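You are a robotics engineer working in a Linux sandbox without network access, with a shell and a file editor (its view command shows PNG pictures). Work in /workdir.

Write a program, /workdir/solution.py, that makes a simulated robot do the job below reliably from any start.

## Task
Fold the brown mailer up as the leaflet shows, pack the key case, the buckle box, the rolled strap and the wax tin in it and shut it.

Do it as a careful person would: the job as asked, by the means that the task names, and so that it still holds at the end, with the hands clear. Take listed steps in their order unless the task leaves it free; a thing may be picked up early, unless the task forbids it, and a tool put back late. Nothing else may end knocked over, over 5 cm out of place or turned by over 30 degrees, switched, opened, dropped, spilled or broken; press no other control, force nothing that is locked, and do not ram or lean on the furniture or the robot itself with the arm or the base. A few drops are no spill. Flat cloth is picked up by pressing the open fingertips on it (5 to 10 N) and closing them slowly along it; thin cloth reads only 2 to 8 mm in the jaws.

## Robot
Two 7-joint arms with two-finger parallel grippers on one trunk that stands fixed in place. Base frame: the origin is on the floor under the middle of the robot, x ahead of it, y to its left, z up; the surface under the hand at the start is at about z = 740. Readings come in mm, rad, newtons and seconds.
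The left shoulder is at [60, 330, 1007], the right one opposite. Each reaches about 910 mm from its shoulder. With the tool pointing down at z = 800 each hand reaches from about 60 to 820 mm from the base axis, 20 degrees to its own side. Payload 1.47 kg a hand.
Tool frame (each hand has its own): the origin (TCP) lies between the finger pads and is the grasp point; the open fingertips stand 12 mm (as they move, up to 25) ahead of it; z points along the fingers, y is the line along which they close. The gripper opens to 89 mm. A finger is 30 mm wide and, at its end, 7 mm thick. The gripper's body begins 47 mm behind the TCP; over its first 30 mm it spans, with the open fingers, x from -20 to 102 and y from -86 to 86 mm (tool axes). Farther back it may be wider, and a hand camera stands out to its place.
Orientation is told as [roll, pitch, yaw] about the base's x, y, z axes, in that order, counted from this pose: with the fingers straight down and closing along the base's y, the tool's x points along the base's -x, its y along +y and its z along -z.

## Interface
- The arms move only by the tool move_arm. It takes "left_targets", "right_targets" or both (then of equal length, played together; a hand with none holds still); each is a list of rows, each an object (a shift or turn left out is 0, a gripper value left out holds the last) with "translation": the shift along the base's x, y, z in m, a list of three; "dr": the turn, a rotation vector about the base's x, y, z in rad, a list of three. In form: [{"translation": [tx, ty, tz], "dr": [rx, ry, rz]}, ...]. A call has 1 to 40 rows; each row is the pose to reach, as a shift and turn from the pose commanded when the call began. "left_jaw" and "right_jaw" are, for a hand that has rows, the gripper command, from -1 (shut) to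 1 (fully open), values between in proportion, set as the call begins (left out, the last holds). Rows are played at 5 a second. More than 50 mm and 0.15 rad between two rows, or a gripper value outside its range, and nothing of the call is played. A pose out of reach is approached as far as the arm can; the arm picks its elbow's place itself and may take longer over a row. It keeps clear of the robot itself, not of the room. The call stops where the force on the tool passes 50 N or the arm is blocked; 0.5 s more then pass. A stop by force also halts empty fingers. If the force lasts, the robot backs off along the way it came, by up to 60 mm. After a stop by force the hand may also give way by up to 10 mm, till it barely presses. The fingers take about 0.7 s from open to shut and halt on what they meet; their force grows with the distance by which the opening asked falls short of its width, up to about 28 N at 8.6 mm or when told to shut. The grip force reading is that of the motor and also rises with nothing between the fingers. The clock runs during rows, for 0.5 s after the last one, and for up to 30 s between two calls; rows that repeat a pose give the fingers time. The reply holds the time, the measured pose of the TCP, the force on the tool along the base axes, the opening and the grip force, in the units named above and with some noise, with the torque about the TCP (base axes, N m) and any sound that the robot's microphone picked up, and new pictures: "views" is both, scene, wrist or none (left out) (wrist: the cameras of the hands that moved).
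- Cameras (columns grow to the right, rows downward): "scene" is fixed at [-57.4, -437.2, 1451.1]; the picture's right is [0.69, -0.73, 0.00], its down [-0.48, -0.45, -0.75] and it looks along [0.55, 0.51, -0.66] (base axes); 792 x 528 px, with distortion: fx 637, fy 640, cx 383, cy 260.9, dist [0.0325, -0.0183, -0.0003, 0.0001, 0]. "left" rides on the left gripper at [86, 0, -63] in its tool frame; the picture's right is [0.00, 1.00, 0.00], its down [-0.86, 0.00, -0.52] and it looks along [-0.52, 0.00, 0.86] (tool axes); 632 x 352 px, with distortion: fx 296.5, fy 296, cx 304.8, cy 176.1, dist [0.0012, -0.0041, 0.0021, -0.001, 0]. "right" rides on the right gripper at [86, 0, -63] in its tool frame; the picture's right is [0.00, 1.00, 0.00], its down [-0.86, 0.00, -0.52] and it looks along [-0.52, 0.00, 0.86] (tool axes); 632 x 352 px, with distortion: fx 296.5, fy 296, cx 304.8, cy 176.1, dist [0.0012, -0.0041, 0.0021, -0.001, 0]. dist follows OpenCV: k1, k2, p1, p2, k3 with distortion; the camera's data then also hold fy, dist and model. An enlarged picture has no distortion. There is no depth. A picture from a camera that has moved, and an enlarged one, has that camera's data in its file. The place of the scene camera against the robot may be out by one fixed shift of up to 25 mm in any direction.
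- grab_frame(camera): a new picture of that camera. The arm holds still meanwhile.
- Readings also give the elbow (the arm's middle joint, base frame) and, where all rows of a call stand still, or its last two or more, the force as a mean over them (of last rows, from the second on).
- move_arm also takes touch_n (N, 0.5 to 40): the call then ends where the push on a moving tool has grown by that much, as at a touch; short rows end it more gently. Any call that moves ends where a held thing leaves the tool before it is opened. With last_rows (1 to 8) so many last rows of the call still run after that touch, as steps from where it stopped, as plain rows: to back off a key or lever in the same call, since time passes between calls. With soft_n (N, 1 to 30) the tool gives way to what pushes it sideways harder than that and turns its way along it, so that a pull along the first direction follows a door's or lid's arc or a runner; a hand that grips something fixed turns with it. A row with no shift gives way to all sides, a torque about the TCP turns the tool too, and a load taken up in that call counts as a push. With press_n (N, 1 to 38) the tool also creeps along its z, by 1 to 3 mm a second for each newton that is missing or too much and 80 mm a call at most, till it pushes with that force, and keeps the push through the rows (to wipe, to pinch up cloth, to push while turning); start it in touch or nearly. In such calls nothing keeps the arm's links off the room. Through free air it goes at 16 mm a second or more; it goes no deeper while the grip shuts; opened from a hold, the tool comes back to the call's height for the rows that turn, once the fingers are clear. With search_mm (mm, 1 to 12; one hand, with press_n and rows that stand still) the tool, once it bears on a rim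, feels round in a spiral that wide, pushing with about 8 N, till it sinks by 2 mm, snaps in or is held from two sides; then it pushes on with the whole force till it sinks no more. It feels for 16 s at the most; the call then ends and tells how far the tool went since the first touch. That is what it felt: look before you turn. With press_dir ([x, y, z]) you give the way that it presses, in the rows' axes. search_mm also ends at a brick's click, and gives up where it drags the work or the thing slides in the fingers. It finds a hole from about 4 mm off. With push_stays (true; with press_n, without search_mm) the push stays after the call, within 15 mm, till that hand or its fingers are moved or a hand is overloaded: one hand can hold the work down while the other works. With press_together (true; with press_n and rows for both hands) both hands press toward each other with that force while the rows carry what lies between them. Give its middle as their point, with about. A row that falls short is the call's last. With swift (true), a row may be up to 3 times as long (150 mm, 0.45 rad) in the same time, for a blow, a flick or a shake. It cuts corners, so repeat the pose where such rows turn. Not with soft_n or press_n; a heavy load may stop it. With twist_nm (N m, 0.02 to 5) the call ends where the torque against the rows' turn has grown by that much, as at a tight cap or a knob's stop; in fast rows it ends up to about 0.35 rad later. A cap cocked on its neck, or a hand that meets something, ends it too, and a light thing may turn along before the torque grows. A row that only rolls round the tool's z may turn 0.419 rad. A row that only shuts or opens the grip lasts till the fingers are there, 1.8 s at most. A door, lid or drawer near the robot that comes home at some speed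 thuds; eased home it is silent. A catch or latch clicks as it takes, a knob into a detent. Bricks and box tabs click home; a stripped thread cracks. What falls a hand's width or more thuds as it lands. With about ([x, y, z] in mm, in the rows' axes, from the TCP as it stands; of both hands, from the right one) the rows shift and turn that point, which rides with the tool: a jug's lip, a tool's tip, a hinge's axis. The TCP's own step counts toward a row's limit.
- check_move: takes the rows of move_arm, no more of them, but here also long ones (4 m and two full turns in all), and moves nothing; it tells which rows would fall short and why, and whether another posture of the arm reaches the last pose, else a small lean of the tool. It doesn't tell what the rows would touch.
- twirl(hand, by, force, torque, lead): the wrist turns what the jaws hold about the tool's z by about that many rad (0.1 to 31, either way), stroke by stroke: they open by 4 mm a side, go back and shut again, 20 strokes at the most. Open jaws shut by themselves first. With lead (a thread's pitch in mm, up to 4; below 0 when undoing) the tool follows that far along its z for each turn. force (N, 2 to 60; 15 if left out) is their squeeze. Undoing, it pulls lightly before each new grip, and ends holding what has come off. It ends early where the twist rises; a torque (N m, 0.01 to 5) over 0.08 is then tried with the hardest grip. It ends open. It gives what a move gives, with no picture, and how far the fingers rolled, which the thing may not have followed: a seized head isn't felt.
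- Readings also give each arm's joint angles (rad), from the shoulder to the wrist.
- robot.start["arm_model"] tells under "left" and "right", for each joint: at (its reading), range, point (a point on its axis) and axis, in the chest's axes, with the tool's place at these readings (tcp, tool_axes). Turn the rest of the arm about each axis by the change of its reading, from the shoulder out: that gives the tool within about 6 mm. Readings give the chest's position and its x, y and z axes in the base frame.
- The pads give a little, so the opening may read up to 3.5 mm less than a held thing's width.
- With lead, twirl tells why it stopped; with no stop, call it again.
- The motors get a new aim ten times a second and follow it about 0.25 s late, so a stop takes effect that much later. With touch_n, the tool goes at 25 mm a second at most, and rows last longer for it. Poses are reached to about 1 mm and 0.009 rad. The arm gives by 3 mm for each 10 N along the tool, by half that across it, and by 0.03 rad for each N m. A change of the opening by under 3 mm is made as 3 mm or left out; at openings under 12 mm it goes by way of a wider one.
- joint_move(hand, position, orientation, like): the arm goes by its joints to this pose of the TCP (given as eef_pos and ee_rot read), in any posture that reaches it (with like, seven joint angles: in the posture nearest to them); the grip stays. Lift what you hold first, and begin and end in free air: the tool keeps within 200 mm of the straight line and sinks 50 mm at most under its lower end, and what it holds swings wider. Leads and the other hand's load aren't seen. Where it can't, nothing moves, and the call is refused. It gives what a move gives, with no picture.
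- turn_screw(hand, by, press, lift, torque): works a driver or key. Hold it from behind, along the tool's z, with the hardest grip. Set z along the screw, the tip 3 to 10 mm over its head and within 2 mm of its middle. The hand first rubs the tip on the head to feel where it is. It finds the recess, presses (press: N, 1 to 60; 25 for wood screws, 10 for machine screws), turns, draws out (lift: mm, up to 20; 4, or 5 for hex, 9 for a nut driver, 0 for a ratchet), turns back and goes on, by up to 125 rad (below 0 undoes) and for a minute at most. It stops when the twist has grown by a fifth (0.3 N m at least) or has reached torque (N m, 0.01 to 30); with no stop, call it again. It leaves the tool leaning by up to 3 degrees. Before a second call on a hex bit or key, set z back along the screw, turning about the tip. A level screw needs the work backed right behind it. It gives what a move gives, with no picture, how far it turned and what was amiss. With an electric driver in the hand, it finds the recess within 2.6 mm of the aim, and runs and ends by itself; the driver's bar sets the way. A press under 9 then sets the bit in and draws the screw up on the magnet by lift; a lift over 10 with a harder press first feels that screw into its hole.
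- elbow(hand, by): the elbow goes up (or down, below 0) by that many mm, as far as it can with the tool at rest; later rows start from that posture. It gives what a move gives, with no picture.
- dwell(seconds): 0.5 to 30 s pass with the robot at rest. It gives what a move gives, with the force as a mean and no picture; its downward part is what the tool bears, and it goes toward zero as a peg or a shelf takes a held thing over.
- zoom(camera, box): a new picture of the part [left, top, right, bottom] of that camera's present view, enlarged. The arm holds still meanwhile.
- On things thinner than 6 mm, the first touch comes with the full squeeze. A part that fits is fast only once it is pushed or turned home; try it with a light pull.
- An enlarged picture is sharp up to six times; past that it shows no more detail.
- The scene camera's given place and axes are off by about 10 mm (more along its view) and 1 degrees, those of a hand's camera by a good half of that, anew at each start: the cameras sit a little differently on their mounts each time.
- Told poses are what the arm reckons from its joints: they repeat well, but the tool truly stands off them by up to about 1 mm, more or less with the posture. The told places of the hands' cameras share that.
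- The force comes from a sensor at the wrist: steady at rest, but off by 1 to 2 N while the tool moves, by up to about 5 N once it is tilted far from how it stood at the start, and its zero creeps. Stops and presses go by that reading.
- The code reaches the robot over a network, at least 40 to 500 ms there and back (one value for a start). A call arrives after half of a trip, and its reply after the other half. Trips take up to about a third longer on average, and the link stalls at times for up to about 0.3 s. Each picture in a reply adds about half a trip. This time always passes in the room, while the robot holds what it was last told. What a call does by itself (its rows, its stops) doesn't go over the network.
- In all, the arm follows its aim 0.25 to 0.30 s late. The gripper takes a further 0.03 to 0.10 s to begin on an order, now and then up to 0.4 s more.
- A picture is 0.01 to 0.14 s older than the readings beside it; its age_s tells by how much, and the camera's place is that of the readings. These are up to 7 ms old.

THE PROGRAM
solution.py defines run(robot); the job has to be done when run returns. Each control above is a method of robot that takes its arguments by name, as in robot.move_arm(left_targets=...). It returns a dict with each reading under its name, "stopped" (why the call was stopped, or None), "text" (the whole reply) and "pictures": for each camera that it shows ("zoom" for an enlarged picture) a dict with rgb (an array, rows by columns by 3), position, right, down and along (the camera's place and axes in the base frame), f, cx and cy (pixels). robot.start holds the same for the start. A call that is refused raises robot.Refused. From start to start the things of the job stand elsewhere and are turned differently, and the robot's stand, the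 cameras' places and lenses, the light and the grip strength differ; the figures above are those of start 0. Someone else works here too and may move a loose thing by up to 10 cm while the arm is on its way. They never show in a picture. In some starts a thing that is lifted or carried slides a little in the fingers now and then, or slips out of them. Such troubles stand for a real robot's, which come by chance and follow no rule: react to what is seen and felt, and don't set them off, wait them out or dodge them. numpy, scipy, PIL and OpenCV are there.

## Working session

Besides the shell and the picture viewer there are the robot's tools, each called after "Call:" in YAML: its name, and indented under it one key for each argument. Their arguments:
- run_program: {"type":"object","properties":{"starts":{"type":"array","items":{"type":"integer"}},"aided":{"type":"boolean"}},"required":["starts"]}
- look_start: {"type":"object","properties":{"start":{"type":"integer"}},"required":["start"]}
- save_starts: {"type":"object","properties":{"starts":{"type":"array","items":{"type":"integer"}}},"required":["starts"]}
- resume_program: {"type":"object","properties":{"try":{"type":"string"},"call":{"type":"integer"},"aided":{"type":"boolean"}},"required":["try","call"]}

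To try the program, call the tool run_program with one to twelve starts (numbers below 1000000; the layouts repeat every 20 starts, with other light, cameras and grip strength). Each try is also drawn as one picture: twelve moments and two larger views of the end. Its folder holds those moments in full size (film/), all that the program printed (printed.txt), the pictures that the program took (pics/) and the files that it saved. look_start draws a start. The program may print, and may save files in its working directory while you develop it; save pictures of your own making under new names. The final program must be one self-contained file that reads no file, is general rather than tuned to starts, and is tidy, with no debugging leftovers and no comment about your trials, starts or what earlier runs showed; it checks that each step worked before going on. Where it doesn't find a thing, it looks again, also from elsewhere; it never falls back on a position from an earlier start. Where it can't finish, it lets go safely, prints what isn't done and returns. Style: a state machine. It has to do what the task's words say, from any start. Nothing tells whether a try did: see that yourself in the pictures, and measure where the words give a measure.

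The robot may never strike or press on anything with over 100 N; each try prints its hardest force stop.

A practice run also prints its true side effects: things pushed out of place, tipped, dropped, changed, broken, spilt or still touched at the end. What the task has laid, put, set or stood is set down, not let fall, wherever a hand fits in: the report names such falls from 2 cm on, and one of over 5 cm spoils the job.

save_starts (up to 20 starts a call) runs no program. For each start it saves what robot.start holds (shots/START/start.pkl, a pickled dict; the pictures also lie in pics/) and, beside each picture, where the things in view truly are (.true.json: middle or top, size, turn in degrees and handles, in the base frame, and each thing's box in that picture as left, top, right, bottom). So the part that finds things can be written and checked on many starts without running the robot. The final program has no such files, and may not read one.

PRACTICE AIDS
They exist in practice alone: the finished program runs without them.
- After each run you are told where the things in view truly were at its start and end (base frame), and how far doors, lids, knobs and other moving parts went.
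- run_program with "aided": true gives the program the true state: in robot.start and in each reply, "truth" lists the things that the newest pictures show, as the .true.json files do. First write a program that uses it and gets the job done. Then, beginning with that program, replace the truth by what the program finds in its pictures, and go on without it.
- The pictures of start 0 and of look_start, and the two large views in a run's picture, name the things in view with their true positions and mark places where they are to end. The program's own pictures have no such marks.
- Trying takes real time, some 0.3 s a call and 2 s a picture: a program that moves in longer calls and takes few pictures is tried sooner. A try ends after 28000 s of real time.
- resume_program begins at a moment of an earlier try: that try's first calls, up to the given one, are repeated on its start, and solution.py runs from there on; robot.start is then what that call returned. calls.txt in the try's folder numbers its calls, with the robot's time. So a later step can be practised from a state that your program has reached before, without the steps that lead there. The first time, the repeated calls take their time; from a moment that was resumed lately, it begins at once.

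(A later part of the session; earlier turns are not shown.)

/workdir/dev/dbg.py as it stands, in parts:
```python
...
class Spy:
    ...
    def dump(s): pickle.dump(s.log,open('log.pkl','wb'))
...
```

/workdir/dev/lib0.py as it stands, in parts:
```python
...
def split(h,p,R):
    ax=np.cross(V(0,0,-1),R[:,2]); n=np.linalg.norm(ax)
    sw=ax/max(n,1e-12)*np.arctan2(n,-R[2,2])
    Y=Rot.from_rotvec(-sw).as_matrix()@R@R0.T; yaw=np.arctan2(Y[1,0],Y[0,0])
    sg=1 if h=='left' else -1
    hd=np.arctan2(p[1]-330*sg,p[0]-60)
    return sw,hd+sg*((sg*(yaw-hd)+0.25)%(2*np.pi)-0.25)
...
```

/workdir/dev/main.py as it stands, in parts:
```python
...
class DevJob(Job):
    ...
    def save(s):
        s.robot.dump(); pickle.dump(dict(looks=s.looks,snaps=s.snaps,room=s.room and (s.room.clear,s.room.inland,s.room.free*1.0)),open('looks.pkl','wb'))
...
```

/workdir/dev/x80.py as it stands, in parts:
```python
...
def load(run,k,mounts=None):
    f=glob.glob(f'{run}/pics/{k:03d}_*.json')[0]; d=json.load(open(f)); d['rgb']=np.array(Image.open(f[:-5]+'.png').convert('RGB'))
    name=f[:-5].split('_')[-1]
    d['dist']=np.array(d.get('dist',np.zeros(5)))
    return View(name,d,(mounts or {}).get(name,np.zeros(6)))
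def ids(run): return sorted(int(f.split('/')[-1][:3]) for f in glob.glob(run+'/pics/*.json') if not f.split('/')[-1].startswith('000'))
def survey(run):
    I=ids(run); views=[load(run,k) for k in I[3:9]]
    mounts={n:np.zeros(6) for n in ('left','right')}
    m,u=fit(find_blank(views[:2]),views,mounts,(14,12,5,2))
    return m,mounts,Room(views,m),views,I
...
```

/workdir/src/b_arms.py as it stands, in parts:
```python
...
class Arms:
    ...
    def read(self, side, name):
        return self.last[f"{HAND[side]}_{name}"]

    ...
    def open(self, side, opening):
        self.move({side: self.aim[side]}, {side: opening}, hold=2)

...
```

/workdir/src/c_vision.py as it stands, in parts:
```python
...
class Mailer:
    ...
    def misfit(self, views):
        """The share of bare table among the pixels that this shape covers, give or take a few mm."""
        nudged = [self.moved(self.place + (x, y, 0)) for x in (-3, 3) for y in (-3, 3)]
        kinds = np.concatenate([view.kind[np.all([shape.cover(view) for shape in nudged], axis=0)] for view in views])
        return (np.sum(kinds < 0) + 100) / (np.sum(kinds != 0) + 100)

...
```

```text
truly, parts that move: brown mailer front wall turns from 90 (shut) to 0 (open) degrees: 0 at the start, 0 to 150.5 on the way, 89.2 at the end; brown mailer right front ear turns from 90 (shut) to 0 (open) degrees: -0 at the start, -36.9 to 138.6 on the way, 89.6 at the end; brown mailer right outer wall turns from 90 (shut) to 0 (open) degrees: 0 at the start, -0.1 to 90.4 on the way, 89.6 at the end; brown mailer right wall top turns from 90 (shut) to 0 (open) degrees: 0 at the start, -0.6 to 98.5 on the way, 87.1 at the end; brown mailer back wall turns from 90 (shut) to 0 (open) degrees: -0 at the start, -0 to 101.7 on the way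, 91.2 at the end; brown mailer left front ear turns from 90 (shut) to 0 (open) degrees: -0 at the start, -36.9 to 140.8 on the way, 89.6 at the end; brown mailer left outer wall turns from 90 (shut) to 0 (open) degrees: 0 at the start, -0.2 to 91.2 on the way, 89.6 at the end; brown mailer right back ear turns from 90 (shut) to 0 (open) degrees: 0 at the start, -1.6 to 136.8 on the way, 89.6 at the end
fold the tuck: it found no way there; nothing moved

start 163: the program ran to its end; ended at 1233 s after 594 calls; force stops 0; side effects: none; picture: runs/103_start163/film.png
truly, at the start (base frame, mm): brown mailer middle [439.0, 241.0, 741.0], turned -76.0 degrees; key case middle [495.0, -271.0, 758.0], turned 140.0 degrees; brown mailer inside top [442.0, 242.0, 743.0], turned -76.0 degrees; buckle box middle [556.0, -203.0, 759.0], turned 140.0 degrees; rolled strap middle [482.0, -140.0, 759.0], turned 140.0 degrees; wax tin middle [418.0, -206.0, 758.0], turned 140.0 degrees; brown mailer right outer wall middle [472.0, 110.0, 741.0], turned to 0.0 degrees (shut 90.0, open 0.0); brown mailer right wall top middle [481.0, 77.0, 741.0], turned to 0.0 degrees (shut 90.0, open 0.0); brown mailer right back ear middle [562.0, 140.0, 741.0], turned to 0.0 degrees (shut 90.0, open 0.0); brown mailer right inner wall middle [489.0, 43.0, 741.0], turned to 0.0 degrees (shut 90.0, open 0.0); brown mailer right front ear middle [379.0, 93.0, 741.0], turned to -0.0 degrees (shut 90.0, open 0.0); brown mailer back wall middle [531.0, 265.0, 741.0], turned to -0.0 degrees (shut 90.0, open 0.0); brown mailer front wall middle [346.0, 218.0, 741.0], turned to 0.0 degrees (shut 90.0, open 0.0); brown mailer right lid wing middle [652.0, 176.0, 741.0],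 turned to 0.0 degrees (shut 90.0, open 0.0); spares board middle [496.0, -204.0, 744.0], turned 140.0 degrees; brown mailer lid middle [622.0, 288.0, 741.0], turned to 0.0 degrees (shut 90.0, open 0.0)
truly, at the end (base frame, mm): brown mailer right wall top middle [533.0, 54.0, 804.0], turned to 92.3 degrees (shut 90.0, open 0.0); brown mailer left wall top middle [454.0, 238.0, 805.0], turned to 90.3 degrees (shut 90.0, open 0.0); brown mailer right lid wing middle [530.0, 61.0, 779.0], turned to 89.0 degrees (shut 90.0, open 0.0); brown mailer left lid wing middle [457.0, 231.0, 779.0], turned to 89.0 degrees (shut 90.0, open 0.0); brown mailer right outer wall middle [535.0, 51.0, 773.0], turned to 89.6 degrees (shut 90.0, open 0.0); brown mailer left outer wall middle [453.0, 241.0, 773.0], turned to 89.6 degrees (shut 90.0, open 0.0); brown mailer right inner wall middle [532.0, 57.0, 773.0], turned to 87.1 degrees (shut 90.0, open 0.0); brown mailer left inner wall middle [456.0, 235.0, 773.0], turned to 89.0 degrees (shut 90.0, open 0.0); brown mailer lid middle [494.0, 146.0, 802.0], turned to 90.9 degrees (shut 90.0, open 0.0); brown mailer front wall middle [434.0, 121.0, 773.0], turned to 89.1 degrees (shut 90.0, open 0.0); brown mailer tuck flap middle [437.0, 122.0, 772.0], turned to 88.7 degrees (shut 90.0, open 0.0); brown mailer back wall middle [552.0, 171.0, 773.0], turned to 91.2 degrees (shut 90.0, open 0.0); spares board middle [496.0, -204.0, 744.0], turned 140.0 degrees
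truly, parts that move: brown mailer right outer wall turns from 90 (shut) to 0 (open) degrees: 0 at the start, 0 to 90.4 on the way, 89.6 at the end; brown mailer right wall top turns from 90 (shut) to 0 (open) degrees: 0 at the start, -0.7 to 100 on the way, 92.3 at the end; brown mailer right back ear turns from 90 (shut) to 0 (open) degrees: 0 at the start, 0 to 139.1 on the way, 89.6 at the end; brown mailer right inner wall turns from 90 (shut) to 0 (open) degrees: 0 at the start, 0 to 109 on the way, 87.1 at the end; brown mailer right front ear turns from 90 (shut) to 0 (open) degrees: -0 at the start, -34.7 to 139.9 on the way, 89.6 at the end; brown mailer back wall turns from 90 (shut) to 0 (open) degrees: -0 at the start, -0 to 95.6 on the way, 91.2 at the end; brown mailer front wall turns from 90 (shut) to 0 (open) degrees: 0 at the start, 0 to 150 on the way, 89.1 at the end; brown mailer right lid wing turns from 90 (shut) to 0 (open) degrees: 0 at the start, 0 to 99.9 on the way, 89 at the end
lift the right side: the finger slipped off the edge

start 164: the program ran to its end; ended at 1095 s after 546 calls; force stops 0; side effects: none; picture: runs/103_start164/film.png
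truly, at the start (base frame, mm): brown mailer middle [400.0, 254.0, 741.0], turned -88.0 degrees; key case middle [279.0, -162.0, 758.0], turned 13.0 degrees; brown mailer inside top [404.0, 254.0, 743.0], turned -88.0 degrees; buckle box middle [298.0, -252.0, 759.0], turned 13.0 degrees; rolled strap middle [392.0, -230.0, 759.0], turned 13.0 degrees; wax tin middle [377.0, -139.0, 758.0], turned 13.0 degrees; brown mailer back wall middle [496.0, 257.0, 741.0], turned to -0.0 degrees (shut 90.0, open 0.0); brown mailer right back ear middle [499.0, 129.0, 741.0], turned to 0.0 degrees (shut 90.0, open 0.0); brown mailer right outer wall middle [405.0, 119.0, 741.0], turned to 0.0 degrees (shut 90.0, open 0.0); brown mailer right wall top middle [406.0, 84.0, 741.0], turned to 0.0 degrees (shut 90.0, open 0.0); brown mailer front wall middle [305.0, 251.0, 741.0], turned to 0.0 degrees (shut 90.0, open 0.0); brown mailer lid middle [590.0, 260.0, 741.0], turned to 0.0 degrees (shut 90.0, open 0.0); brown mailer right front ear middle [311.0, 122.0, 741.0], turned to -0.0 degrees (shut 90.0, open 0.0); brown mailer right lid wing middle [595.0, 145.0, 741.0], turned to 0.0 degrees (shut 90.0, open 0.0); brown mailer left back ear middle [490.0, 386.0, 741.0], turned to 0.0 degrees (shut 90.0, open 0.0); brown mailer right inner wall middle [407.0, 50.0, 741.0], turned to 0.0 degrees (shut 90.0, open 0.0)
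truly, at the end (base frame, mm): brown mailer right wall top middle [527.0, 53.0, 804.0], turned to 90.7 degrees (shut 90.0, open 0.0); brown mailer left wall top middle [447.0, 237.0, 805.0], turned to 88.3 degrees (shut 90.0, open 0.0); brown mailer right lid wing middle [524.0, 60.0, 779.0], turned to 89.0 degrees (shut 90.0, open 0.0); brown mailer left lid wing middle [450.0, 229.0, 779.0], turned to 89.0 degrees (shut 90.0, open 0.0); brown mailer right outer wall middle [529.0, 50.0, 773.0], turned to 89.6 degrees (shut 90.0, open 0.0); brown mailer left outer wall middle [446.0, 240.0, 773.0], turned to 89.6 degrees (shut 90.0, open 0.0); brown mailer right inner wall middle [526.0, 56.0, 773.0], turned to 88.7 degrees (shut 90.0, open 0.0); brown mailer left inner wall middle [449.0, 233.0, 774.0], turned to 91.1 degrees (shut 90.0, open 0.0); brown mailer lid middle [488.0, 145.0, 802.0], turned to 90.9 degrees (shut 90.0, open 0.0); brown mailer front wall middle [428.0, 119.0, 773.0], turned to 89.2 degrees (shut 90.0, open 0.0); brown mailer tuck flap middle [431.0, 120.0, 772.0], turned to 88.7 degrees (shut 90.0, open 0.0); brown mailer back wall middle [545.0, 170.0, 773.0], turned to 91.2 degrees (shut 90.0, open 0.0); spares board middle [333.0, -203.0, 744.0], turned 13.0 degrees
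truly, parts that move: brown mailer back wall turns from 90 (shut) to 0 (open) degrees: -0 at the start, -0 to 101.8 on the way, 91.2 at the end; brown mailer right back ear turns from 90 (shut) to 0 (open) degrees: 0 at the start, -1.8 to 136.8 on the way, 89.6 at the end; brown mailer right outer wall turns from 90 (shut) to 0 (open) degrees: 0 at the start, 0 to 90.1 on the way, 89.6 at the end; brown mailer right wall top turns from 90 (shut) to 0 (open) degrees: 0 at the start, -0.6 to 98.5 on the way, 90.7 at the end; brown mailer front wall turns from 90 (shut) to 0 (open) degrees: 0 at the start, 0 to 151.4 on the way, 89.2 at the end; brown mailer lid turns from 90 (shut) to 0 (open) degrees: 0 at the start, -2 to 90.9 on the way, 90.9 at the end; brown mailer right front ear turns from 90 (shut) to 0 (open) degrees: -0 at the start, -40.4 to 137.7 on the way, 89.6 at the end; brown mailer right lid wing turns from 90 (shut) to 0 (open) degrees: 0 at the start, 0 to 100.6 on the way, 89 at the end

start 165: the program ran to its end; ended at 1158 s after 595 calls; force stops 0; side effects: none; picture: runs/103_start165/film.png
truly, at the start (base frame, mm): brown mailer middle [415.0, 307.0, 741.0], turned -131.0 degrees; key case middle [359.0, -131.0, 758.0], turned -16.0 degrees; brown mailer inside top [418.0, 304.0, 743.0], turned -131.0 degrees; buckle box middle [331.0, -219.0, 759.0], turned -16.0 degrees; rolled strap middle [424.0, -246.0, 759.0], turned -16.0 degrees; wax tin middle [456.0, -159.0, 758.0], turned -16.0 degrees; brown mailer right back ear middle [402.0, 148.0, 741.0], turned to 0.0 degrees (shut 90.0, open 0.0); brown mailer right lid wing middle [484.0, 95.0, 741.0], turned to 0.0 degrees (shut 90.0, open 0.0); brown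 mailer back wall middle [487.0, 245.0, 741.0], turned to -0.0 degrees (shut 90.0, open 0.0); spares board middle [386.0, -193.0, 744.0], turned -16.0 degrees; brown mailer right outer wall middle [327.0, 205.0, 741.0], turned to 0.0 degrees (shut 90.0, open 0.0); brown mailer right wall top middle [304.0, 178.0, 741.0], turned to 0.0 degrees (shut 90.0, open 0.0); brown mailer lid middle [558.0, 183.0, 741.0], turned to 0.0 degrees (shut 90.0, open 0.0); brown mailer right inner wall middle [281.0, 152.0, 741.0], turned to 0.0 degrees (shut 90.0, open 0.0); brown mailer right front ear middle [259.0, 271.0, 741.0], turned to -0.0 degrees (shut 90.0, open 0.0); brown mailer tuck flap middle [627.0, 125.0, 741.0], turned to -0.0 degrees (shut 90.0, open 0.0)
truly, at the end (base frame, mm): brown mailer right wall top middle [531.0, 52.0, 804.0], turned to 93.4 degrees (shut 90.0, open 0.0); brown mailer left wall top middle [453.0, 236.0, 805.0], turned to 89.5 degrees (shut 90.0, open 0.0); brown mailer right lid wing middle [527.0, 59.0, 779.0], turned to 89.0 degrees (shut 90.0, open 0.0); brown mailer left lid wing middle [456.0, 229.0, 779.0], turned to 89.0 degrees (shut 90.0, open 0.0); brown mailer right outer wall middle [532.0, 49.0, 773.0], turned to 89.6 degrees (shut 90.0, open 0.0); brown mailer left outer wall middle [451.0, 240.0, 773.0], turned to 89.6 degrees (shut 90.0, open 0.0); brown mailer right inner wall middle [529.0, 55.0, 773.0], turned to 85.9 degrees (shut 90.0, open 0.0); brown mailer left inner wall middle [454.0, 233.0, 774.0], turned to 89.9 degrees (shut 90.0, open 0.0); brown mailer lid middle [492.0, 144.0, 802.0], turned to 90.9 degrees (shut 90.0, open 0.0); brown mailer front wall middle [432.0, 119.0, 773.0], turned to 89.2 degrees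 (shut 90.0, open 0.0); brown mailer tuck flap middle [435.0, 120.0, 772.0], turned to 88.7 degrees (shut 90.0, open 0.0); brown mailer back wall middle [550.0, 169.0, 773.0], turned to 91.2 degrees (shut 90.0, open 0.0); spares board middle [386.0, -193.0, 744.0], turned -16.0 degrees; mailer leaflet middle [858.0, 198.0, 873.0], turned -80.0 degrees
truly, parts that move: brown mailer right back ear turns from 90 (shut) to 0 (open) degrees: 0 at the start, -0.5 to 137.7 on the way, 89.6 at the end; brown mailer right lid wing turns from 90 (shut) to 0 (open) degrees: 0 at the start, -0.2 to 99.6 on the way, 89 at the end; brown mailer back wall turns from 90 (shut) to 0 (open) degrees: -0 at the start, -0 to 99.1 on the way, 91.2 at the end; brown mailer right outer wall turns from 90 (shut) to 0 (open) degrees: 0 at the start, 0 to 90.4 on the way, 89.6 at the end; brown mailer right wall top turns from 90 (shut) to 0 (open) degrees: 0 at the start, -0.7 to 100 on the way, 93.4 at the end; brown mailer lid turns from 90 (shut) to 0 (open) degrees: 0 at the start, -17.5 to 90.9 on the way, 90.9 at the end; brown mailer right inner wall turns from 90 (shut) to 0 (open) degrees: 0 at the start, -0.1 to 108.5 on the way, 85.9 at the end; brown mailer right front ear turns from 90 (shut) to 0 (open) degrees: -0 at the start, -34 to 139.7 on the way, 89.6 at the end
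lift the right side: the finger slipped off the edge

start 166: the program ran to its end; ended at 1088 s after 551 calls; force stops 0; side effects: none; picture: runs/103_start166/film.png
truly, at the start (base frame, mm): brown mailer middle [449.0, 151.0, 741.0], turned -97.0 degrees; key case middle [635.0, -285.0, 758.0], turned -171.0 degrees; brown mailer inside top [453.0, 150.0, 743.0], turned -97.0 degrees; buckle box middle [623.0, -194.0, 759.0], turned -171.0 degrees; rolled strap middle [527.0, -209.0, 759.0], turned -171.0 degrees; wax tin middle [535.0, -301.0, 758.0], turned -171.0 degrees; brown mailer front wall middle [354.0, 162.0, 741.0], turned to 0.0 degrees (shut 90.0, open 0.0); brown mailer back wall middle [544.0, 140.0, 741.0], turned to -0.0 degrees (shut 90.0, open 0.0); brown mailer right outer wall middle [433.0, 17.0, 741.0], turned to 0.0 degrees (shut 90.0, open 0.0); spares board middle [584.0, -241.0, 744.0], turned -171.0 degrees; brown mailer left outer wall middle [465.0, 285.0, 741.0], turned to 0.0 degrees (shut 90.0, open 0.0); brown mailer right inner wall middle [425.0, -52.0, 741.0], turned to 0.0 degrees (shut 90.0, open 0.0); brown mailer right front ear middle [340.0, 34.0, 741.0], turned to -0.0 degrees (shut 90.0, open 0.0); brown mailer right back ear middle [527.0, 12.0, 741.0], turned to 0.0 degrees (shut 90.0, open 0.0); brown mailer right wall top middle [429.0, -18.0, 741.0], turned to 0.0 degrees (shut 90.0, open 0.0); brown mailer left front ear middle [370.0, 290.0, 741.0], turned to -0.0 degrees (shut 90.0, open 0.0)
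truly, at the end (base frame, mm): brown mailer right wall top middle [528.0, 53.0, 805.0], turned to 89.8 degrees (shut 90.0, open 0.0); brown mailer left wall top middle [450.0, 238.0, 805.0], turned to 89.4 degrees (shut 90.0, open 0.0); brown mailer right lid wing middle [525.0, 60.0, 779.0], turned to 89.0 degrees (shut 90.0, open 0.0); brown mailer left lid wing middle [453.0, 230.0, 779.0], turned to 89.0 degrees (shut 90.0, open 0.0); brown mailer right outer wall middle [529.0, 50.0, 773.0], turned to 89.6 degrees (shut 90.0, open 0.0); brown mailer left outer wall middle [449.0, 241.0, 773.0], turned to 89.6 degrees (shut 90.0, open 0.0); brown mailer right inner wall middle [527.0, 57.0, 774.0], turned to 89.5 degrees (shut 90.0, open 0.0); brown mailer left inner wall middle [452.0, 234.0, 774.0], turned to 90.0 degrees (shut 90.0, open 0.0); brown mailer lid middle [489.0, 145.0, 802.0], turned to 90.9 degrees (shut 90.0, open 0.0); brown mailer front wall middle [430.0, 120.0, 773.0], turned to 89.2 degrees (shut 90.0, open 0.0); brown mailer tuck flap middle [433.0, 122.0, 772.0], turned to 88.7 degrees (shut 90.0, open 0.0); brown mailer back wall middle [548.0, 170.0, 773.0], turned to 91.2 degrees (shut 90.0, open 0.0); spares board middle [584.0, -241.0, 744.0], turned -171.0 degrees
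truly, parts that move: brown mailer front wall turns from 90 (shut) to 0 (open) degrees: 0 at the start, 0 to 149.9 on the way, 89.2 at the end; brown mailer back wall turns from 90 (shut) to 0 (open) degrees: -0 at the start, -0 to 101.3 on the way, 91.2 at the end; brown mailer right outer wall turns from 90 (shut) to 0 (open) degrees: 0 at the start, 0 to 90.4 on the way, 89.6 at the end; brown mailer left outer wall turns from 90 (shut) to 0 (open) degrees: 0 at the start, -0.2 to 91.5 on the way, 89.6 at the end; brown mailer right inner wall turns from 90 (shut) to 0 (open) degrees: 0 at the start, -0.1 to 109.2 on the way, 89.5 at the end; brown mailer right front ear turns from 90 (shut) to 0 (open) degrees: -0 at the start, -34.4 to 138.3 on the way, 89.6 at the end; brown mailer right back ear turns from 90 (shut) to 0 (open) degrees: 0 at the start, -1.4 to 136.6 on the way, 89.6 at the end; brown mailer right wall top turns from 90 (shut) to 0 (open) degrees: 0 at the start, -0.7 to 99.3 on the way, 89.8 at the end

start 167: the program ran to its end; ended at 1194 s after 583 calls; force stops 0; side effects: none; picture: runs/103_start167/film.png
truly, at the start (base frame, mm): brown mailer middle [381.0, 316.0, 741.0], turned -76.0 degrees; key case middle [564.0, -195.0, 758.0], turned -159.0 degrees; brown mailer inside top [385.0, 317.0, 743.0], turned -76.0 degrees; buckle box middle [533.0, -109.0, 759.0], turned -159.0 degrees; rolled strap middle [442.0, -143.0, 759.0], turned -159.0 degrees; wax tin middle [470.0, -231.0, 758.0], turned -159.0 degrees; spares board middle [505.0, -162.0, 744.0], turned -159.0 degrees; brown mailer lid middle [565.0, 361.0, 741.0], turned to 0.0 degrees (shut 90.0, open 0.0); brown mailer back wall middle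 [474.0, 338.0, 741.0], turned to -0.0 degrees (shut 90.0, open 0.0); brown mailer right lid wing middle [593.0, 249.0, 741.0], turned to 0.0 degrees (shut 90.0, open 0.0); brown mailer tuck flap middle [653.0, 382.0, 741.0], turned to -0.0 degrees (shut 90.0, open 0.0); brown mailer left lid wing middle [539.0, 473.0, 741.0], turned to 0.0 degrees (shut 90.0, open 0.0); brown mailer right back ear middle [503.0, 213.0, 741.0], turned to 0.0 degrees (shut 90.0, open 0.0); brown mailer left back ear middle [442.0, 463.0, 741.0], turned to 0.0 degrees (shut 90.0, open 0.0); lining middle [429.0, -456.0, 755.0], its own corners [[391.0, -486.0, 741.0], [341.0, -419.0, 741.0], [392.0, -417.0, 768.0], [511.0, -531.0, 741.0]], 31% lying open; brown mailer right outer wall middle [413.0, 185.0, 741.0], turned to 0.0 degrees (shut 90.0, open 0.0)
truly, at the end (base frame, mm): brown mailer right wall top middle [529.0, 53.0, 805.0], turned to 87.1 degrees (shut 90.0, open 0.0); brown mailer left wall top middle [452.0, 238.0, 805.0], turned to 90.0 degrees (shut 90.0, open 0.0); brown mailer right lid wing middle [526.0, 61.0, 779.0], turned to 89.0 degrees (shut 90.0, open 0.0); brown mailer right outer wall middle [531.0, 50.0, 773.0], turned to 89.6 degrees (shut 90.0, open 0.0); brown mailer left lid wing middle [455.0, 231.0, 779.0], turned to 89.0 degrees (shut 90.0, open 0.0); brown mailer right inner wall middle [528.0, 57.0, 774.0], turned to 92.2 degrees (shut 90.0, open 0.0); brown mailer left outer wall middle [451.0, 241.0, 773.0], turned to 89.6 degrees (shut 90.0, open 0.0); brown mailer left inner wall middle [454.0, 235.0, 773.0], turned to 89.4 degrees (shut 90.0, open 0.0); brown mailer lid middle [491.0, 146.0, 802.0], turned to 90.9 degrees (shut 90.0,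 open 0.0); spares board middle [505.0, -162.0, 744.0], turned -159.0 degrees; brown mailer front wall middle [431.0, 121.0, 773.0], turned to 89.2 degrees (shut 90.0, open 0.0); brown mailer tuck flap middle [434.0, 122.0, 772.0], turned to 88.7 degrees (shut 90.0, open 0.0); brown mailer back wall middle [549.0, 170.0, 773.0], turned to 91.2 degrees (shut 90.0, open 0.0)
truly, parts that move: brown mailer lid turns from 90 (shut) to 0 (open) degrees: 0 at the start, -18.8 to 90.9 on the way, 90.9 at the end; brown mailer back wall turns from 90 (shut) to 0 (open) degrees: -0 at the start, -0 to 101.9 on the way, 91.2 at the end; brown mailer right lid wing turns from 90 (shut) to 0 (open) degrees: 0 at the start, -0.3 to 99.8 on the way, 89 at the end; brown mailer tuck flap turns from 90 (shut) to 0 (open) degrees: -0 at the start, -1.3 to 111.7 on the way, 88.7 at the end; brown mailer left lid wing turns from 90 (shut) to 0 (open) degrees: 0 at the start, 0 to 100.8 on the way, 89 at the end; brown mailer right back ear turns from 90 (shut) to 0 (open) degrees: 0 at the start, -1.7 to 137.3 on the way, 89.6 at the end; brown mailer left back ear turns from 90 (shut) to 0 (open) degrees: 0 at the start, -1.4 to 137.6 on the way, 89.6 at the end; brown mailer right outer wall turns from 90 (shut) to 0 (open) degrees: 0 at the start, -0.1 to 90.4 on the way, 89.6 at the end
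raise the front wall: the finger slipped off the edge

start 168: the program ran to its end; ended at 1242 s after 581 calls; force stops 0; side effects: none; picture: runs/103_start168/film.png
truly, at the start (base frame, mm): brown mailer middle [403.0, 235.0, 741.0], turned -115.0 degrees; key case middle [460.0, -157.0, 758.0], turned -87.0 degrees; brown mailer inside top [407.0, 233.0, 743.0], turned -115.0 degrees; buckle box middle [368.0, -159.0, 759.0], turned -87.0 degrees; rolled strap middle [372.0, -256.0, 759.0], turned -87.0 degrees; wax tin middle [465.0, -258.0, 758.0], turned -87.0 degrees; spares board middle [410.0, -202.0, 744.0], turned -87.0 degrees; brown mailer back wall middle [490.0, 195.0, 741.0], turned to -0.0 degrees (shut 90.0, open 0.0); brown mailer right outer wall middle [346.0, 113.0, 741.0], turned to 0.0 degrees (shut 90.0, open 0.0); brown mailer right back ear middle [434.0, 79.0, 741.0], turned to 0.0 degrees (shut 90.0, open 0.0); brown mailer front wall middle [317.0, 275.0, 741.0], turned to 0.0 degrees (shut 90.0, open 0.0); brown mailer right lid wing middle [527.0, 50.0, 741.0], turned to 0.0 degrees (shut 90.0, open 0.0); brown mailer right wall top middle [331.0, 81.0, 741.0], turned to 0.0 degrees (shut 90.0, open 0.0); brown mailer right inner wall middle [317.0, 50.0, 741.0], turned to 0.0 degrees (shut 90.0, open 0.0); brown mailer right front ear middle [263.0, 158.0, 741.0], turned to -0.0 degrees (shut 90.0, open 0.0); brown mailer lid middle [575.0, 155.0, 741.0], turned to 0.0 degrees (shut 90.0, open 0.0)
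truly, at the end (base frame, mm): brown mailer right wall top middle [532.0, 54.0, 804.0], turned to 91.4 degrees (shut 90.0, open 0.0); brown mailer left wall top middle [455.0, 239.0, 805.0], turned to 88.6 degrees (shut 90.0, open 0.0); brown mailer right lid wing middle [529.0, 61.0, 779.0], turned to 89.0 degrees (shut 90.0, open 0.0); brown mailer left lid wing middle [458.0, 232.0, 779.0], turned to 89.0 degrees (shut 90.0, open 0.0); brown mailer right outer wall middle [533.0, 51.0, 773.0], turned to 89.6 degrees (shut 90.0, open 0.0); brown mailer left outer wall middle [454.0, 242.0, 773.0], turned to 89.6 degrees (shut 90.0, open 0.0); brown mailer right inner wall middle [531.0, 57.0, 773.0], turned to 88.0 degrees (shut 90.0, open 0.0); brown mailer left inner wall middle [457.0, 235.0, 774.0], turned to 90.8 degrees (shut 90.0, open 0.0); brown mailer lid middle [494.0, 146.0, 802.0], turned to 90.9 degrees (shut 90.0, open 0.0); brown mailer front wall middle [434.0, 122.0, 773.0], turned to 89.1 degrees (shut 90.0, open 0.0); brown mailer tuck flap middle [437.0, 123.0, 772.0], turned to 88.7 degrees (shut 90.0, open 0.0); brown mailer back wall middle [552.0, 171.0, 773.0], turned to 91.2 degrees (shut 90.0, open 0.0); spares board middle [410.0, -202.0, 744.0], turned -87.0 degrees
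truly, parts that move: brown mailer back wall turns from 90 (shut) to 0 (open) degrees: -0 at the start, -0 to 100.4 on the way, 91.2 at the end; brown mailer right outer wall turns from 90 (shut) to 0 (open) degrees: 0 at the start, 0 to 90.4 on the way, 89.6 at the end; brown mailer right back ear turns from 90 (shut) to 0 (open) degrees: 0 at the start, -1.1 to 137.3 on the way, 89.6 at the end; brown mailer front wall turns from 90 (shut) to 0 (open) degrees: 0 at the start, 0 to 149.5 on the way, 89.1 at the end; brown mailer right lid wing turns from 90 (shut) to 0 (open) degrees: 0 at the start, -0.3 to 99.8 on the way, 89 at the end; brown mailer right wall top turns from 90 (shut) to 0 (open) degrees: 0 at the start, -0.7 to 100.1 on the way, 91.4 at the end; brown mailer right inner wall turns from 90 (shut) to 0 (open) degrees: 0 at the start, -0.1 to 108.6 on the way, 88 at the end; brown mailer right front ear turns from 90 (shut) to 0 (open) degrees: -0 at the start, -32.5 to 138.4 on the way, 89.6 at the end
pack the rolled strap: the rolled strap slipped out

start 169: the program ran to its end; ended at 1163 s after 554 calls; force stops 0; side effects: none; picture: runs/103_start169/film.png
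truly, at the start (base frame, mm): brown mailer middle [350.0, 283.0, 741.0], turned -58.0 degrees; key case middle [510.0, -146.0, 758.0], turned -135.0 degrees; brown mailer inside top [353.0, 285.0, 743.0], turned -58.0 degrees; buckle box middle [447.0, -79.0, 759.0], turned -135.0 degrees; rolled strap middle [378.0, -147.0, 759.0], turned -135.0 degrees; wax tin middle [439.0, -217.0, 758.0], turned -135.0 degrees; spares board middle [443.0, -139.0, 744.0], turned -135.0 degrees; brown mailer right outer wall middle [422.0, 169.0, 741.0], turned to 0.0 degrees (shut 90.0, open 0.0); brown mailer back wall middle [431.0, 334.0, 741.0], turned to -0.0 degrees (shut 90.0, open 0.0); brown mailer right back ear middle [498.0, 225.0, 741.0], turned to 0.0 degrees (shut 90.0, open 0.0); brown mailer right wall top middle [441.0, 140.0, 741.0], turned to 0.0 degrees (shut 90.0, open 0.0); brown mailer front wall middle [270.0, 232.0, 741.0], turned to 0.0 degrees (shut 90.0, open 0.0); brown mailer right front ear middle [339.0, 124.0, 741.0], turned to -0.0 degrees (shut 90.0, open 0.0); brown mailer right inner wall middle [459.0, 111.0, 741.0], turned to 0.0 degrees (shut 90.0, open 0.0); brown mailer lid middle [510.0, 385.0, 741.0], turned to -0.0 degrees (shut 90.0, open 0.0); brown mailer right lid wing middle [573.0, 288.0, 741.0], turned to 0.0 degrees (shut 90.0, open 0.0)
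truly, at the end (base frame, mm): brown mailer right wall top middle [533.0, 55.0, 805.0], turned to 87.3 degrees (shut 90.0, open 0.0); brown mailer left wall top middle [455.0, 239.0, 805.0], turned to 90.0 degrees (shut 90.0, open 0.0); brown mailer right lid wing middle [529.0, 62.0, 779.0], turned to 89.0 degrees (shut 90.0, open 0.0); brown mailer left lid wing middle [457.0, 232.0, 779.0], turned to 89.0 degrees (shut 90.0, open 0.0); brown mailer right outer wall middle [534.0, 52.0, 773.0], turned to 89.6 degrees (shut 90.0, open 0.0); brown mailer left outer wall middle [453.0, 243.0, 773.0], turned to 89.6 degrees (shut 90.0, open 0.0); brown mailer right inner wall middle [531.0, 58.0, 774.0], turned to 92.1 degrees (shut 90.0, open 0.0); brown mailer left inner wall middle [456.0, 236.0, 773.0], turned to 89.3 degrees (shut 90.0, open 0.0); brown mailer lid middle [494.0, 147.0, 802.0], turned to 90.9 degrees (shut 90.0, open 0.0); brown mailer front wall middle [434.0, 122.0, 773.0], turned to 89.1 degrees (shut 90.0, open 0.0); brown mailer tuck flap middle [437.0, 123.0, 772.0], turned to 88.7 degrees (shut 90.0, open 0.0); brown mailer back wall middle [552.0, 172.0, 773.0], turned to 91.2 degrees (shut 90.0, open 0.0); spares board middle [443.0, -139.0, 744.0], turned -135.0 degrees
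truly, parts that move: brown mailer right outer wall turns from 90 (shut) to 0 (open) degrees: 0 at the start, 0 to 90.4 on the way, 89.6 at the end; brown mailer back wall turns from 90 (shut) to 0 (open) degrees: -0 at the start, -0 to 102.1 on the way, 91.2 at the end; brown mailer right back ear turns from 90 (shut) to 0 (open) degrees: 0 at the start, -1.6 to 138.3 on the way, 89.6 at the end; brown mailer right wall top turns from 90 (shut) to 0 (open) degrees: 0 at the start, -0.7 to 99.7 on the way, 87.3 at the end; brown mailer front wall turns from 90 (shut) to 0 (open) degrees: 0 at the start, 0 to 150.8 on the way, 89.1 at the end; brown mailer right front ear turns from 90 (shut) to 0 (open) degrees: -0 at the start, -37.9 to 139.8 on the way, 89.6 at the end; brown mailer right inner wall turns from 90 (shut) to 0 (open) degrees: 0 at the start, -0.2 to 109.5 on the way, 92.1 at the end; brown mailer lid turns from 90 (shut) to 0 (open) degrees: -0 at the start, -18.5 to 90.9 on the way, 90.9 at the end

start 172: the program ran to its end; ended at 192 s after 116 calls; force stops 0; side effects: none; picture: runs/103_start172/film.png
truly, at the start (base frame, mm): brown mailer middle [392.0, 213.0, 741.0], turned -108.0 degrees; key case middle [374.0, -121.0, 758.0], turned -13.0 degrees; brown mailer inside top [395.0, 212.0, 743.0], turned -108.0 degrees; buckle box middle [351.0, -210.0, 759.0], turned -13.0 degrees; rolled strap middle [446.0, -231.0, 759.0], turned -13.0 degrees; wax tin middle [472.0, -143.0, 758.0], turned -13.0 degrees; brown mailer back wall middle [483.0, 184.0, 741.0], turned to -0.0 degrees (shut 90.0, open 0.0); brown mailer right back ear middle [442.0, 62.0, 741.0], turned to 0.0 degrees (shut 90.0, open 0.0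); brown mailer right outer wall middle [351.0, 85.0, 741.0], turned to 0.0 degrees (shut 90.0, open 0.0); brown mailer lid middle [572.0, 156.0, 741.0], turned to 0.0 degrees (shut 90.0, open 0.0); brown mailer right wall top middle [340.0, 51.0, 741.0], turned to 0.0 degrees (shut 90.0, open 0.0); brown mailer right lid wing middle [538.0, 45.0, 741.0], turned to 0.0 degrees (shut 90.0, open 0.0); brown mailer front wall middle [301.0, 242.0, 741.0], turned to 0.0 degrees (shut 90.0, open 0.0); brown mailer right inner wall middle [330.0, 19.0, 741.0], turned to 0.0 degrees (shut 90.0, open 0.0); brown mailer left back ear middle [520.0, 307.0, 741.0], turned to 0.0 degrees (shut 90.0, open 0.0); brown mailer right front ear middle [263.0, 119.0, 741.0], turned to -0.0 degrees (shut 90.0, open 0.0)
truly, at the end (base frame, mm): brown mailer middle [392.0, 213.0, 741.0], turned -108.0 degrees; key case middle [374.0, -121.0, 758.0], turned -13.0 degrees; brown mailer inside top [395.0, 212.0, 743.0], turned -108.0 degrees; buckle box middle [351.0, -210.0, 759.0], turned -13.0 degrees; rolled strap middle [446.0, -231.0, 759.0], turned -13.0 degrees; wax tin middle [472.0, -143.0, 758.0], turned -13.0 degrees; brown mailer right back ear middle [442.0, 62.0, 741.0], turned to 0.0 degrees (shut 90.0, open 0.0); brown mailer left front ear middle [341.0, 364.0, 741.0], turned to -0.0 degrees (shut 90.0, open 0.0); brown mailer right lid wing middle [538.0, 45.0, 741.0], turned to 0.0 degrees (shut 90.0, open 0.0); brown mailer left wall top middle [443.0, 375.0, 741.0], turned to 0.0 degrees (shut 90.0, open 0.0); brown mailer left inner wall middle [454.0, 408.0, 741.0], turned to 0.0 degrees (shut 90.0, open 0.0); brown mailer left outer wall middle [433.0, 342.0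, 741.0], turned to 0.0 degrees (shut 90.0, open 0.0); brown mailer right outer wall middle [351.0, 85.0, 741.0], turned to 0.0 degrees (shut 90.0, open 0.0); brown mailer right wall top middle [340.0, 51.0, 741.0], turned to 0.0 degrees (shut 90.0, open 0.0); brown mailer back wall middle [483.0, 184.0, 741.0], turned to -0.0 degrees (shut 90.0, open 0.0); brown mailer right inner wall middle [330.0, 19.0, 741.0], turned to 0.0 degrees (shut 90.0, open 0.0)
truly, parts that move: brown mailer back wall turns from 90 (shut) to 0 (open) degrees: -0 at the start, -0 to -0 on the way, -0 at the end; brown mailer right back ear turns from 90 (shut) to 0 (open) degrees: 0 at the start, 0 to 0 on the way, 0 at the end; brown mailer right outer wall turns from 90 (shut) to 0 (open) degrees: 0 at the start, 0 to 0 on the way, 0 at the end; brown mailer lid turns from 90 (shut) to 0 (open) degrees: 0 at the start, 0 to 0 on the way, 0 at the end; brown mailer right wall top turns from 90 (shut) to 0 (open) degrees: 0 at the start, 0 to 0 on the way, 0 at the end; brown mailer right lid wing turns from 90 (shut) to 0 (open) degrees: 0 at the start, 0 to 0 on the way, 0 at the end; brown mailer front wall turns from 90 (shut) to 0 (open) degrees: 0 at the start, 0 to 0 on the way, 0 at the end; brown mailer right inner wall turns from 90 (shut) to 0 (open) degrees: 0 at the start, 0 to 0 on the way, 0 at the end
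survey the table: the blank was not found
survey the table: the blank was not found
survey the table: the blank was not found
survey the table: the blank was not found
survey the table: the blank was not found
Not done: survey the table, place the blank, raise the back wall, raise the front wall, place it for the sides, fold the left ears in, fold the right ears in, lift the left side, lift the right side, roll the left side in, roll the right side in, place it for packing, pack the key case, pack the buckle box, pack the rolled strap, pack the wax tin, check the goods, fold the wings in, fold the tuck, shut the lid, check the box

start 175: the program ran to its end; ended at 1108 s after 552 calls; force stops 0; side effects: none; picture: runs/103_start175/film.png
truly, at the start (base frame, mm): brown mailer middle [317.0, 176.0, 741.0], turned -93.0 degrees; key case middle [453.0, -264.0, 758.0], turned -162.0 degrees; brown mailer inside top [321.0, 176.0, 743.0], turned -93.0 degrees; buckle box middle [427.0, -176.0, 759.0], turned -162.0 degrees; rolled strap middle [335.0, -205.0, 759.0], turned -162.0 degrees; wax tin middle [357.0, -294.0, 758.0], turned -162.0 degrees; spares board middle [396.0, -227.0, 744.0], turned -162.0 degrees; brown mailer right lid wing middle [501.0, 50.0, 741.0], turned to 0.0 degrees (shut 90.0, open 0.0); brown mailer right back ear middle [403.0, 42.0, 741.0], turned to 0.0 degrees (shut 90.0, open 0.0); brown mailer lid middle [506.0, 165.0, 741.0], turned to -0.0 degrees (shut 90.0, open 0.0); brown mailer back wall middle [413.0, 171.0, 741.0], turned to -0.0 degrees (shut 90.0, open 0.0); brown mailer right outer wall middle [309.0, 41.0, 741.0], turned to 0.0 degrees (shut 90.0, open 0.0); brown mailer tuck flap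 middle [596.0, 160.0, 741.0], turned to -0.0 degrees (shut 90.0, open 0.0); brown mailer right wall top middle [307.0, 7.0, 741.0], turned to 0.0 degrees (shut 90.0, open 0.0); brown mailer right inner wall middle [305.0, -28.0, 741.0], turned to 0.0 degrees (shut 90.0, open 0.0); brown mailer left lid wing middle [514.0, 280.0, 741.0], turned to 0.0 degrees (shut 90.0, open 0.0)
truly, at the end (base frame, mm): brown mailer left wall top middle [451.0, 239.0, 804.0], turned to 90.4 degrees (shut 90.0, open 0.0); brown mailer right wall top middle [530.0, 55.0, 805.0], turned to 89.7 degrees (shut 90.0, open 0.0); brown mailer left lid wing middle [454.0, 232.0, 779.0], turned to 89.0 degrees (shut 90.0, open 0.0); brown mailer right lid wing middle [527.0, 62.0, 779.0], turned to 89.0 degrees (shut 90.0, open 0.0); brown mailer left outer wall middle [450.0, 242.0, 773.0], turned to 89.6 degrees (shut 90.0, open 0.0); brown mailer right outer wall middle [532.0, 52.0, 773.0], turned to 89.6 degrees (shut 90.0, open 0.0); brown mailer left inner wall middle [453.0, 235.0, 773.0], turned to 88.9 degrees (shut 90.0, open 0.0); brown mailer right inner wall middle [529.0, 58.0, 774.0], turned to 89.6 degrees (shut 90.0, open 0.0); brown mailer lid middle [491.0, 147.0, 802.0], turned to 90.8 degrees (shut 90.0, open 0.0); brown mailer front wall middle [432.0, 121.0, 773.0], turned to 89.1 degrees (shut 90.0, open 0.0); brown mailer tuck flap middle [434.0, 123.0, 772.0], turned to 88.8 degrees (shut 90.0, open 0.0); brown mailer back wall middle [549.0, 172.0, 773.0], turned to 91.2 degrees (shut 90.0, open 0.0); spares board middle [396.0, -227.0, 744.0], turned -162.0 degrees; mailer leaflet middle [866.0, 198.0, 873.0], turned -78.0 degrees
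truly, parts that move: brown mailer right lid wing turns from 90 (shut) to 0 (open) degrees: 0 at the start, -0.1 to 99.4 on the way, 89 at the end; brown mailer right back ear turns from 90 (shut) to 0 (open) degrees: 0 at the start, -1.1 to 137.7 on the way, 89.6 at the end; brown mailer lid turns from 90 (shut) to 0 (open) degrees: -0 at the start, -18 to 90.8 on the way, 90.8 at the end; brown mailer back wall turns from 90 (shut) to 0 (open) degrees: -0 at the start, -0 to 100.1 on the way, 91.2 at the end; brown mailer right outer wall turns from 90 (shut) to 0 (open) degrees: 0 at the start, 0 to 90.4 on the way, 89.6 at the end; brown mailer tuck flap turns from 90 (shut) to 0 (open) degrees: -0 at the start, -1.3 to 110.6 on the way, 88.8 at the end; brown mailer right wall top turns from 90 (shut) to 0 (open) degrees: 0 at the start, -0.7 to 98.8 on the way, 89.7 at the end; brown mailer right inner wall turns from 90 (shut) to 0 (open) degrees: 0 at the start, -0.1 to 108.1 on the way, 89.6 at the end
```

```bash
cd /workdir && cp solution.py cand_103.py && cp -r src src_103 && ls runs/103_start172/pics | head -30; cat dev/x80.py
```

```text
000_left.json
000_left.png
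000_right.json
000_right.png
000_scene.json
000_scene.png
001_scene.json
001_scene.png
002_left.json
002_left.png
003_right.json
003_right.png
007_left.json
007_left.png
011_right.json
011_right.png
014_left.json
014_left.png
018_left.json
018_left.png
023_right.json
023_right.png
027_right.json
027_right.png
030_scene.json
030_scene.png
031_left.json
031_left.png
032_right.json
032_right.png
import sys,glob,json,numpy as np
from PIL import Image
for f in 'a_geom b_arms c_vision d_poses'.split(): exec(open(f'/workdir/src/{f}.py').read())
np.set_printoptions(precision=1,suppress=True)
def load(run,k,mounts=None):
    f=glob.glob(f'{run}/pics/{k:03d}_*.json')[0]; d=json.load(open(f)); d['rgb']=np.array(Image.open(f[:-5]+'.png').convert('RGB'))
    name=f[:-5].split('_')[-1]
    d['dist']=np.array(d.get('dist',np.zeros(5)))
    return View(name,d,(mounts or {}).get(name,np.zeros(6)))
def ids(run): return sorted(int(f.split('/')[-1][:3]) for f in glob.glob(run+'/pics/*.json') if not f.split('/')[-1].startswith('000'))
def survey(run):
    I=ids(run); views=[load(run,k) for k in I[3:9]]
    mounts={n:np.zeros(6) for n in ('left','right')}
    m,u=fit(find_blank(views[:2]),views,mounts,(14,12,5,2))
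    return m,mounts,Room(views,m),views,I
if __name__=='__main__':
    run=sys.argv[1]
    m,mounts,room,views,I=survey(run)
    print(m.place,I)
    p=room.choose(m.place,FOR_WALLS); print('choose',p)
    for ks in eval(sys.argv[2]):
        vs=[load(run,k,mounts) for k in ks]
        for v in vs: v.kind[(v.kind>0)&~room.behind(v)]=0
        mm=find_blank(vs); mm,u=fit(mm,vs); print(ks,mm.place,u,mm.misfit(vs),'choose',room.choose(mm.place,FOR_WALLS))
    img=np.dstack([np.clip(128+room.clear*2,0,255),room.free*255,np.clip(128+room.inland*2,0,255)]).astype(np.uint8)
    img=cv2.resize(img,None,fx=3,fy=3,interpolation=cv2.INTER_NEAREST)
    for pl,col in((m.place,(0,0,0)),(p,(255,0,0))):
        for n,pose in m.moved(pl).panels.items(): cv2.polylines(img,[np.round(3*TableMap.cells(pose(FACES[n][0]))).astype(np.int32)],True,col,1)
    Image.fromarray(img[::-1,::-1]).save('/workdir/pics/v.png')
```

```bash
cd /workdir && cat > dev/x98.py <<'E'
import sys
argv=sys.argv; exec(open('/workdir/dev/x80.py').read().split("if __name__")[0])
run='/workdir/runs/'+argv[1]; I=ids(run); rows=[]
for k in I[3:9]:
    v=load(run,k); f=glob.glob(f'{run}/pics/{k:03d}_*.png')[0]; rgb=np.array(Image.open(f).convert('RGB'))
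    kind=np.dstack([(v.kind>0)*255,(v.kind<0)*160,v.kind*0]).astype(np.uint8)
    rows.append(cv2.resize(np.vstack([rgb,kind]),None,fx=.66,fy=.66))
Image.fromarray(np.vstack([np.hstack(rows[:3]),np.hstack(rows[3:])])).save('/workdir/pics/v.png')
m,mounts,room,views,I=survey(run); print(m.place,m.misfit(views),[round(m.misfit([v]),3) for v in views],mounts)
E
python3 dev/x98.py 103_start172
```

```text
Traceback (most recent call last):
  File "/workdir/dev/x98.py", line 9, in <module>
    m,mounts,room,views,I=survey(run); print(m.place,m.misfit(views),[round(m.misfit([v]),3) for v in views],mounts)
                          ~~~~~~^^^^^
  File "<string>", line 15, in survey
  File "<string>", line 270, in __init__
IndexError: index 248 is out of bounds for axis 0 with size 240
```

View /workdir/pics/v.png

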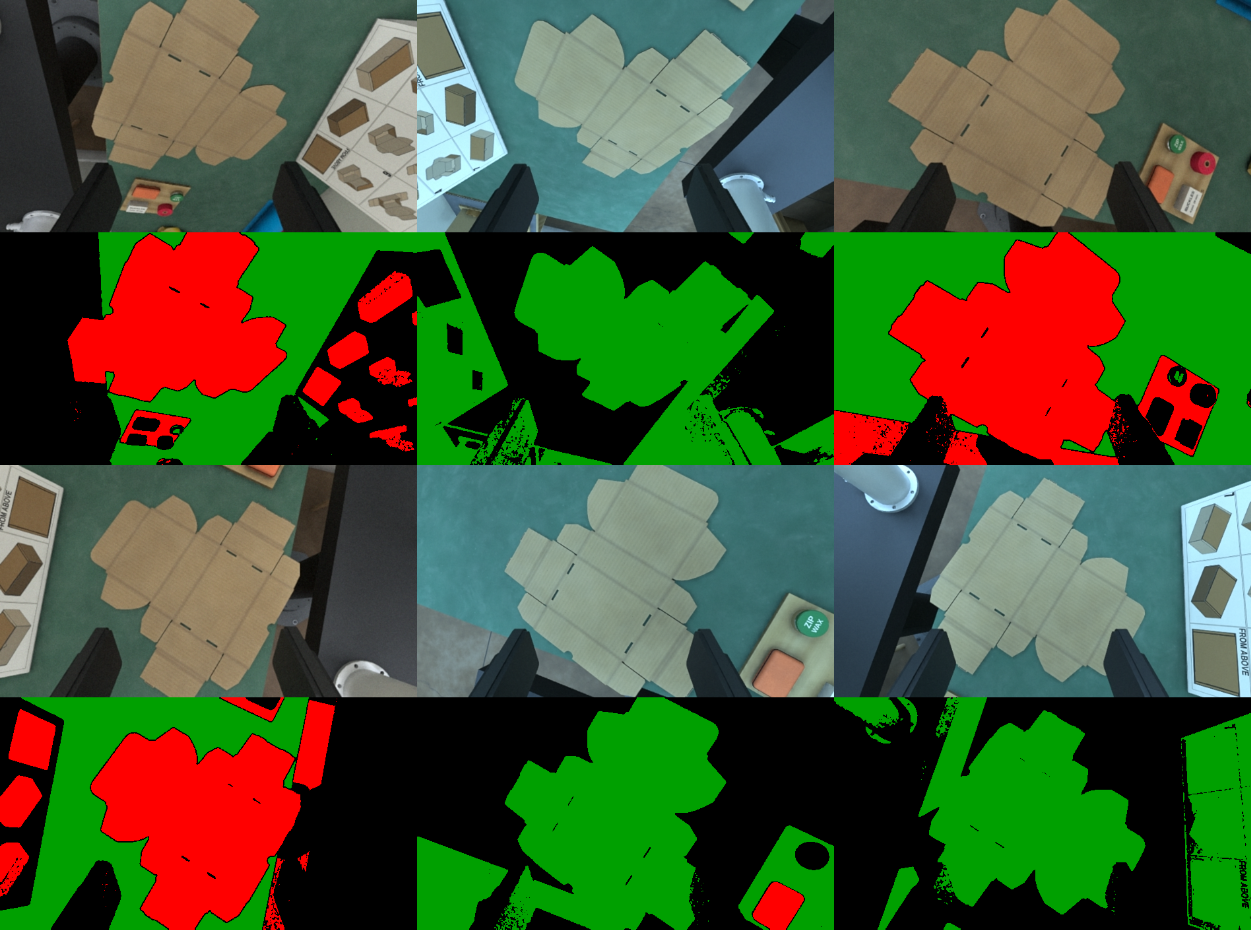

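```bash
cd /workdir && ls shots | wc -l; ls shots | tr '\n' ' '; grep -l "find_good\|fit_good" dev/*.py; cat > dev/x99.py <<'E'
import glob,numpy as np,cv2,pickle,sys
from PIL import Image
import matplotlib; matplotlib.use('Agg'); import matplotlib.pyplot as plt
def hist(rgb):
    p=cv2.GaussianBlur(rgb.astype(np.float32),(0,0),1.0).reshape(-1,3); p=p[(p.sum(1)>110)&(p.max(1)<250)]+1
    return np.histogram2d(np.log(p[:,0]/p[:,1]),np.log(p[:,2]/p[:,1]),bins=120,range=[(-1.2,1.2)]*2)[0]
seen={}
for r in sorted(glob.glob('/workdir/runs/[01]*')):
    s=int(r.split('start')[-1]); 
    F=sorted(glob.glob(r+'/pics/0[0-2]*.png'))
    if len(F)>=10 and any('027_right' in f for f in F): seen[s]=F
print(len(seen))
H={}
for s,F in seen.items():
    for cam in('scene','left','right'):
        H[s,cam]=[hist(np.array(Image.open(f).convert('RGB'))) for f in F if f.endswith(cam+'.png') and '000_' not in f]
pickle.dump(H,open('/tmp/H.pkl','wb'))
E
python3 -c "import matplotlib" ; sed -i '/matplotlib/d' dev/x99.py; python3 dev/x99.py
```

```text
20
0 1 10 11 12 13 14 15 16 17 18 19 2 3 4 5 6 7 8 9 dev/e3.py
dev/e5.py
dev/main.py
dev/t44.py
dev/t51.py
dev/v6.py
52Traceback (most recent call last):
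  File "<string>", line 1, in <module>
    import matplotlib
ModuleNotFoundError: No module named 'matplotlib'
```

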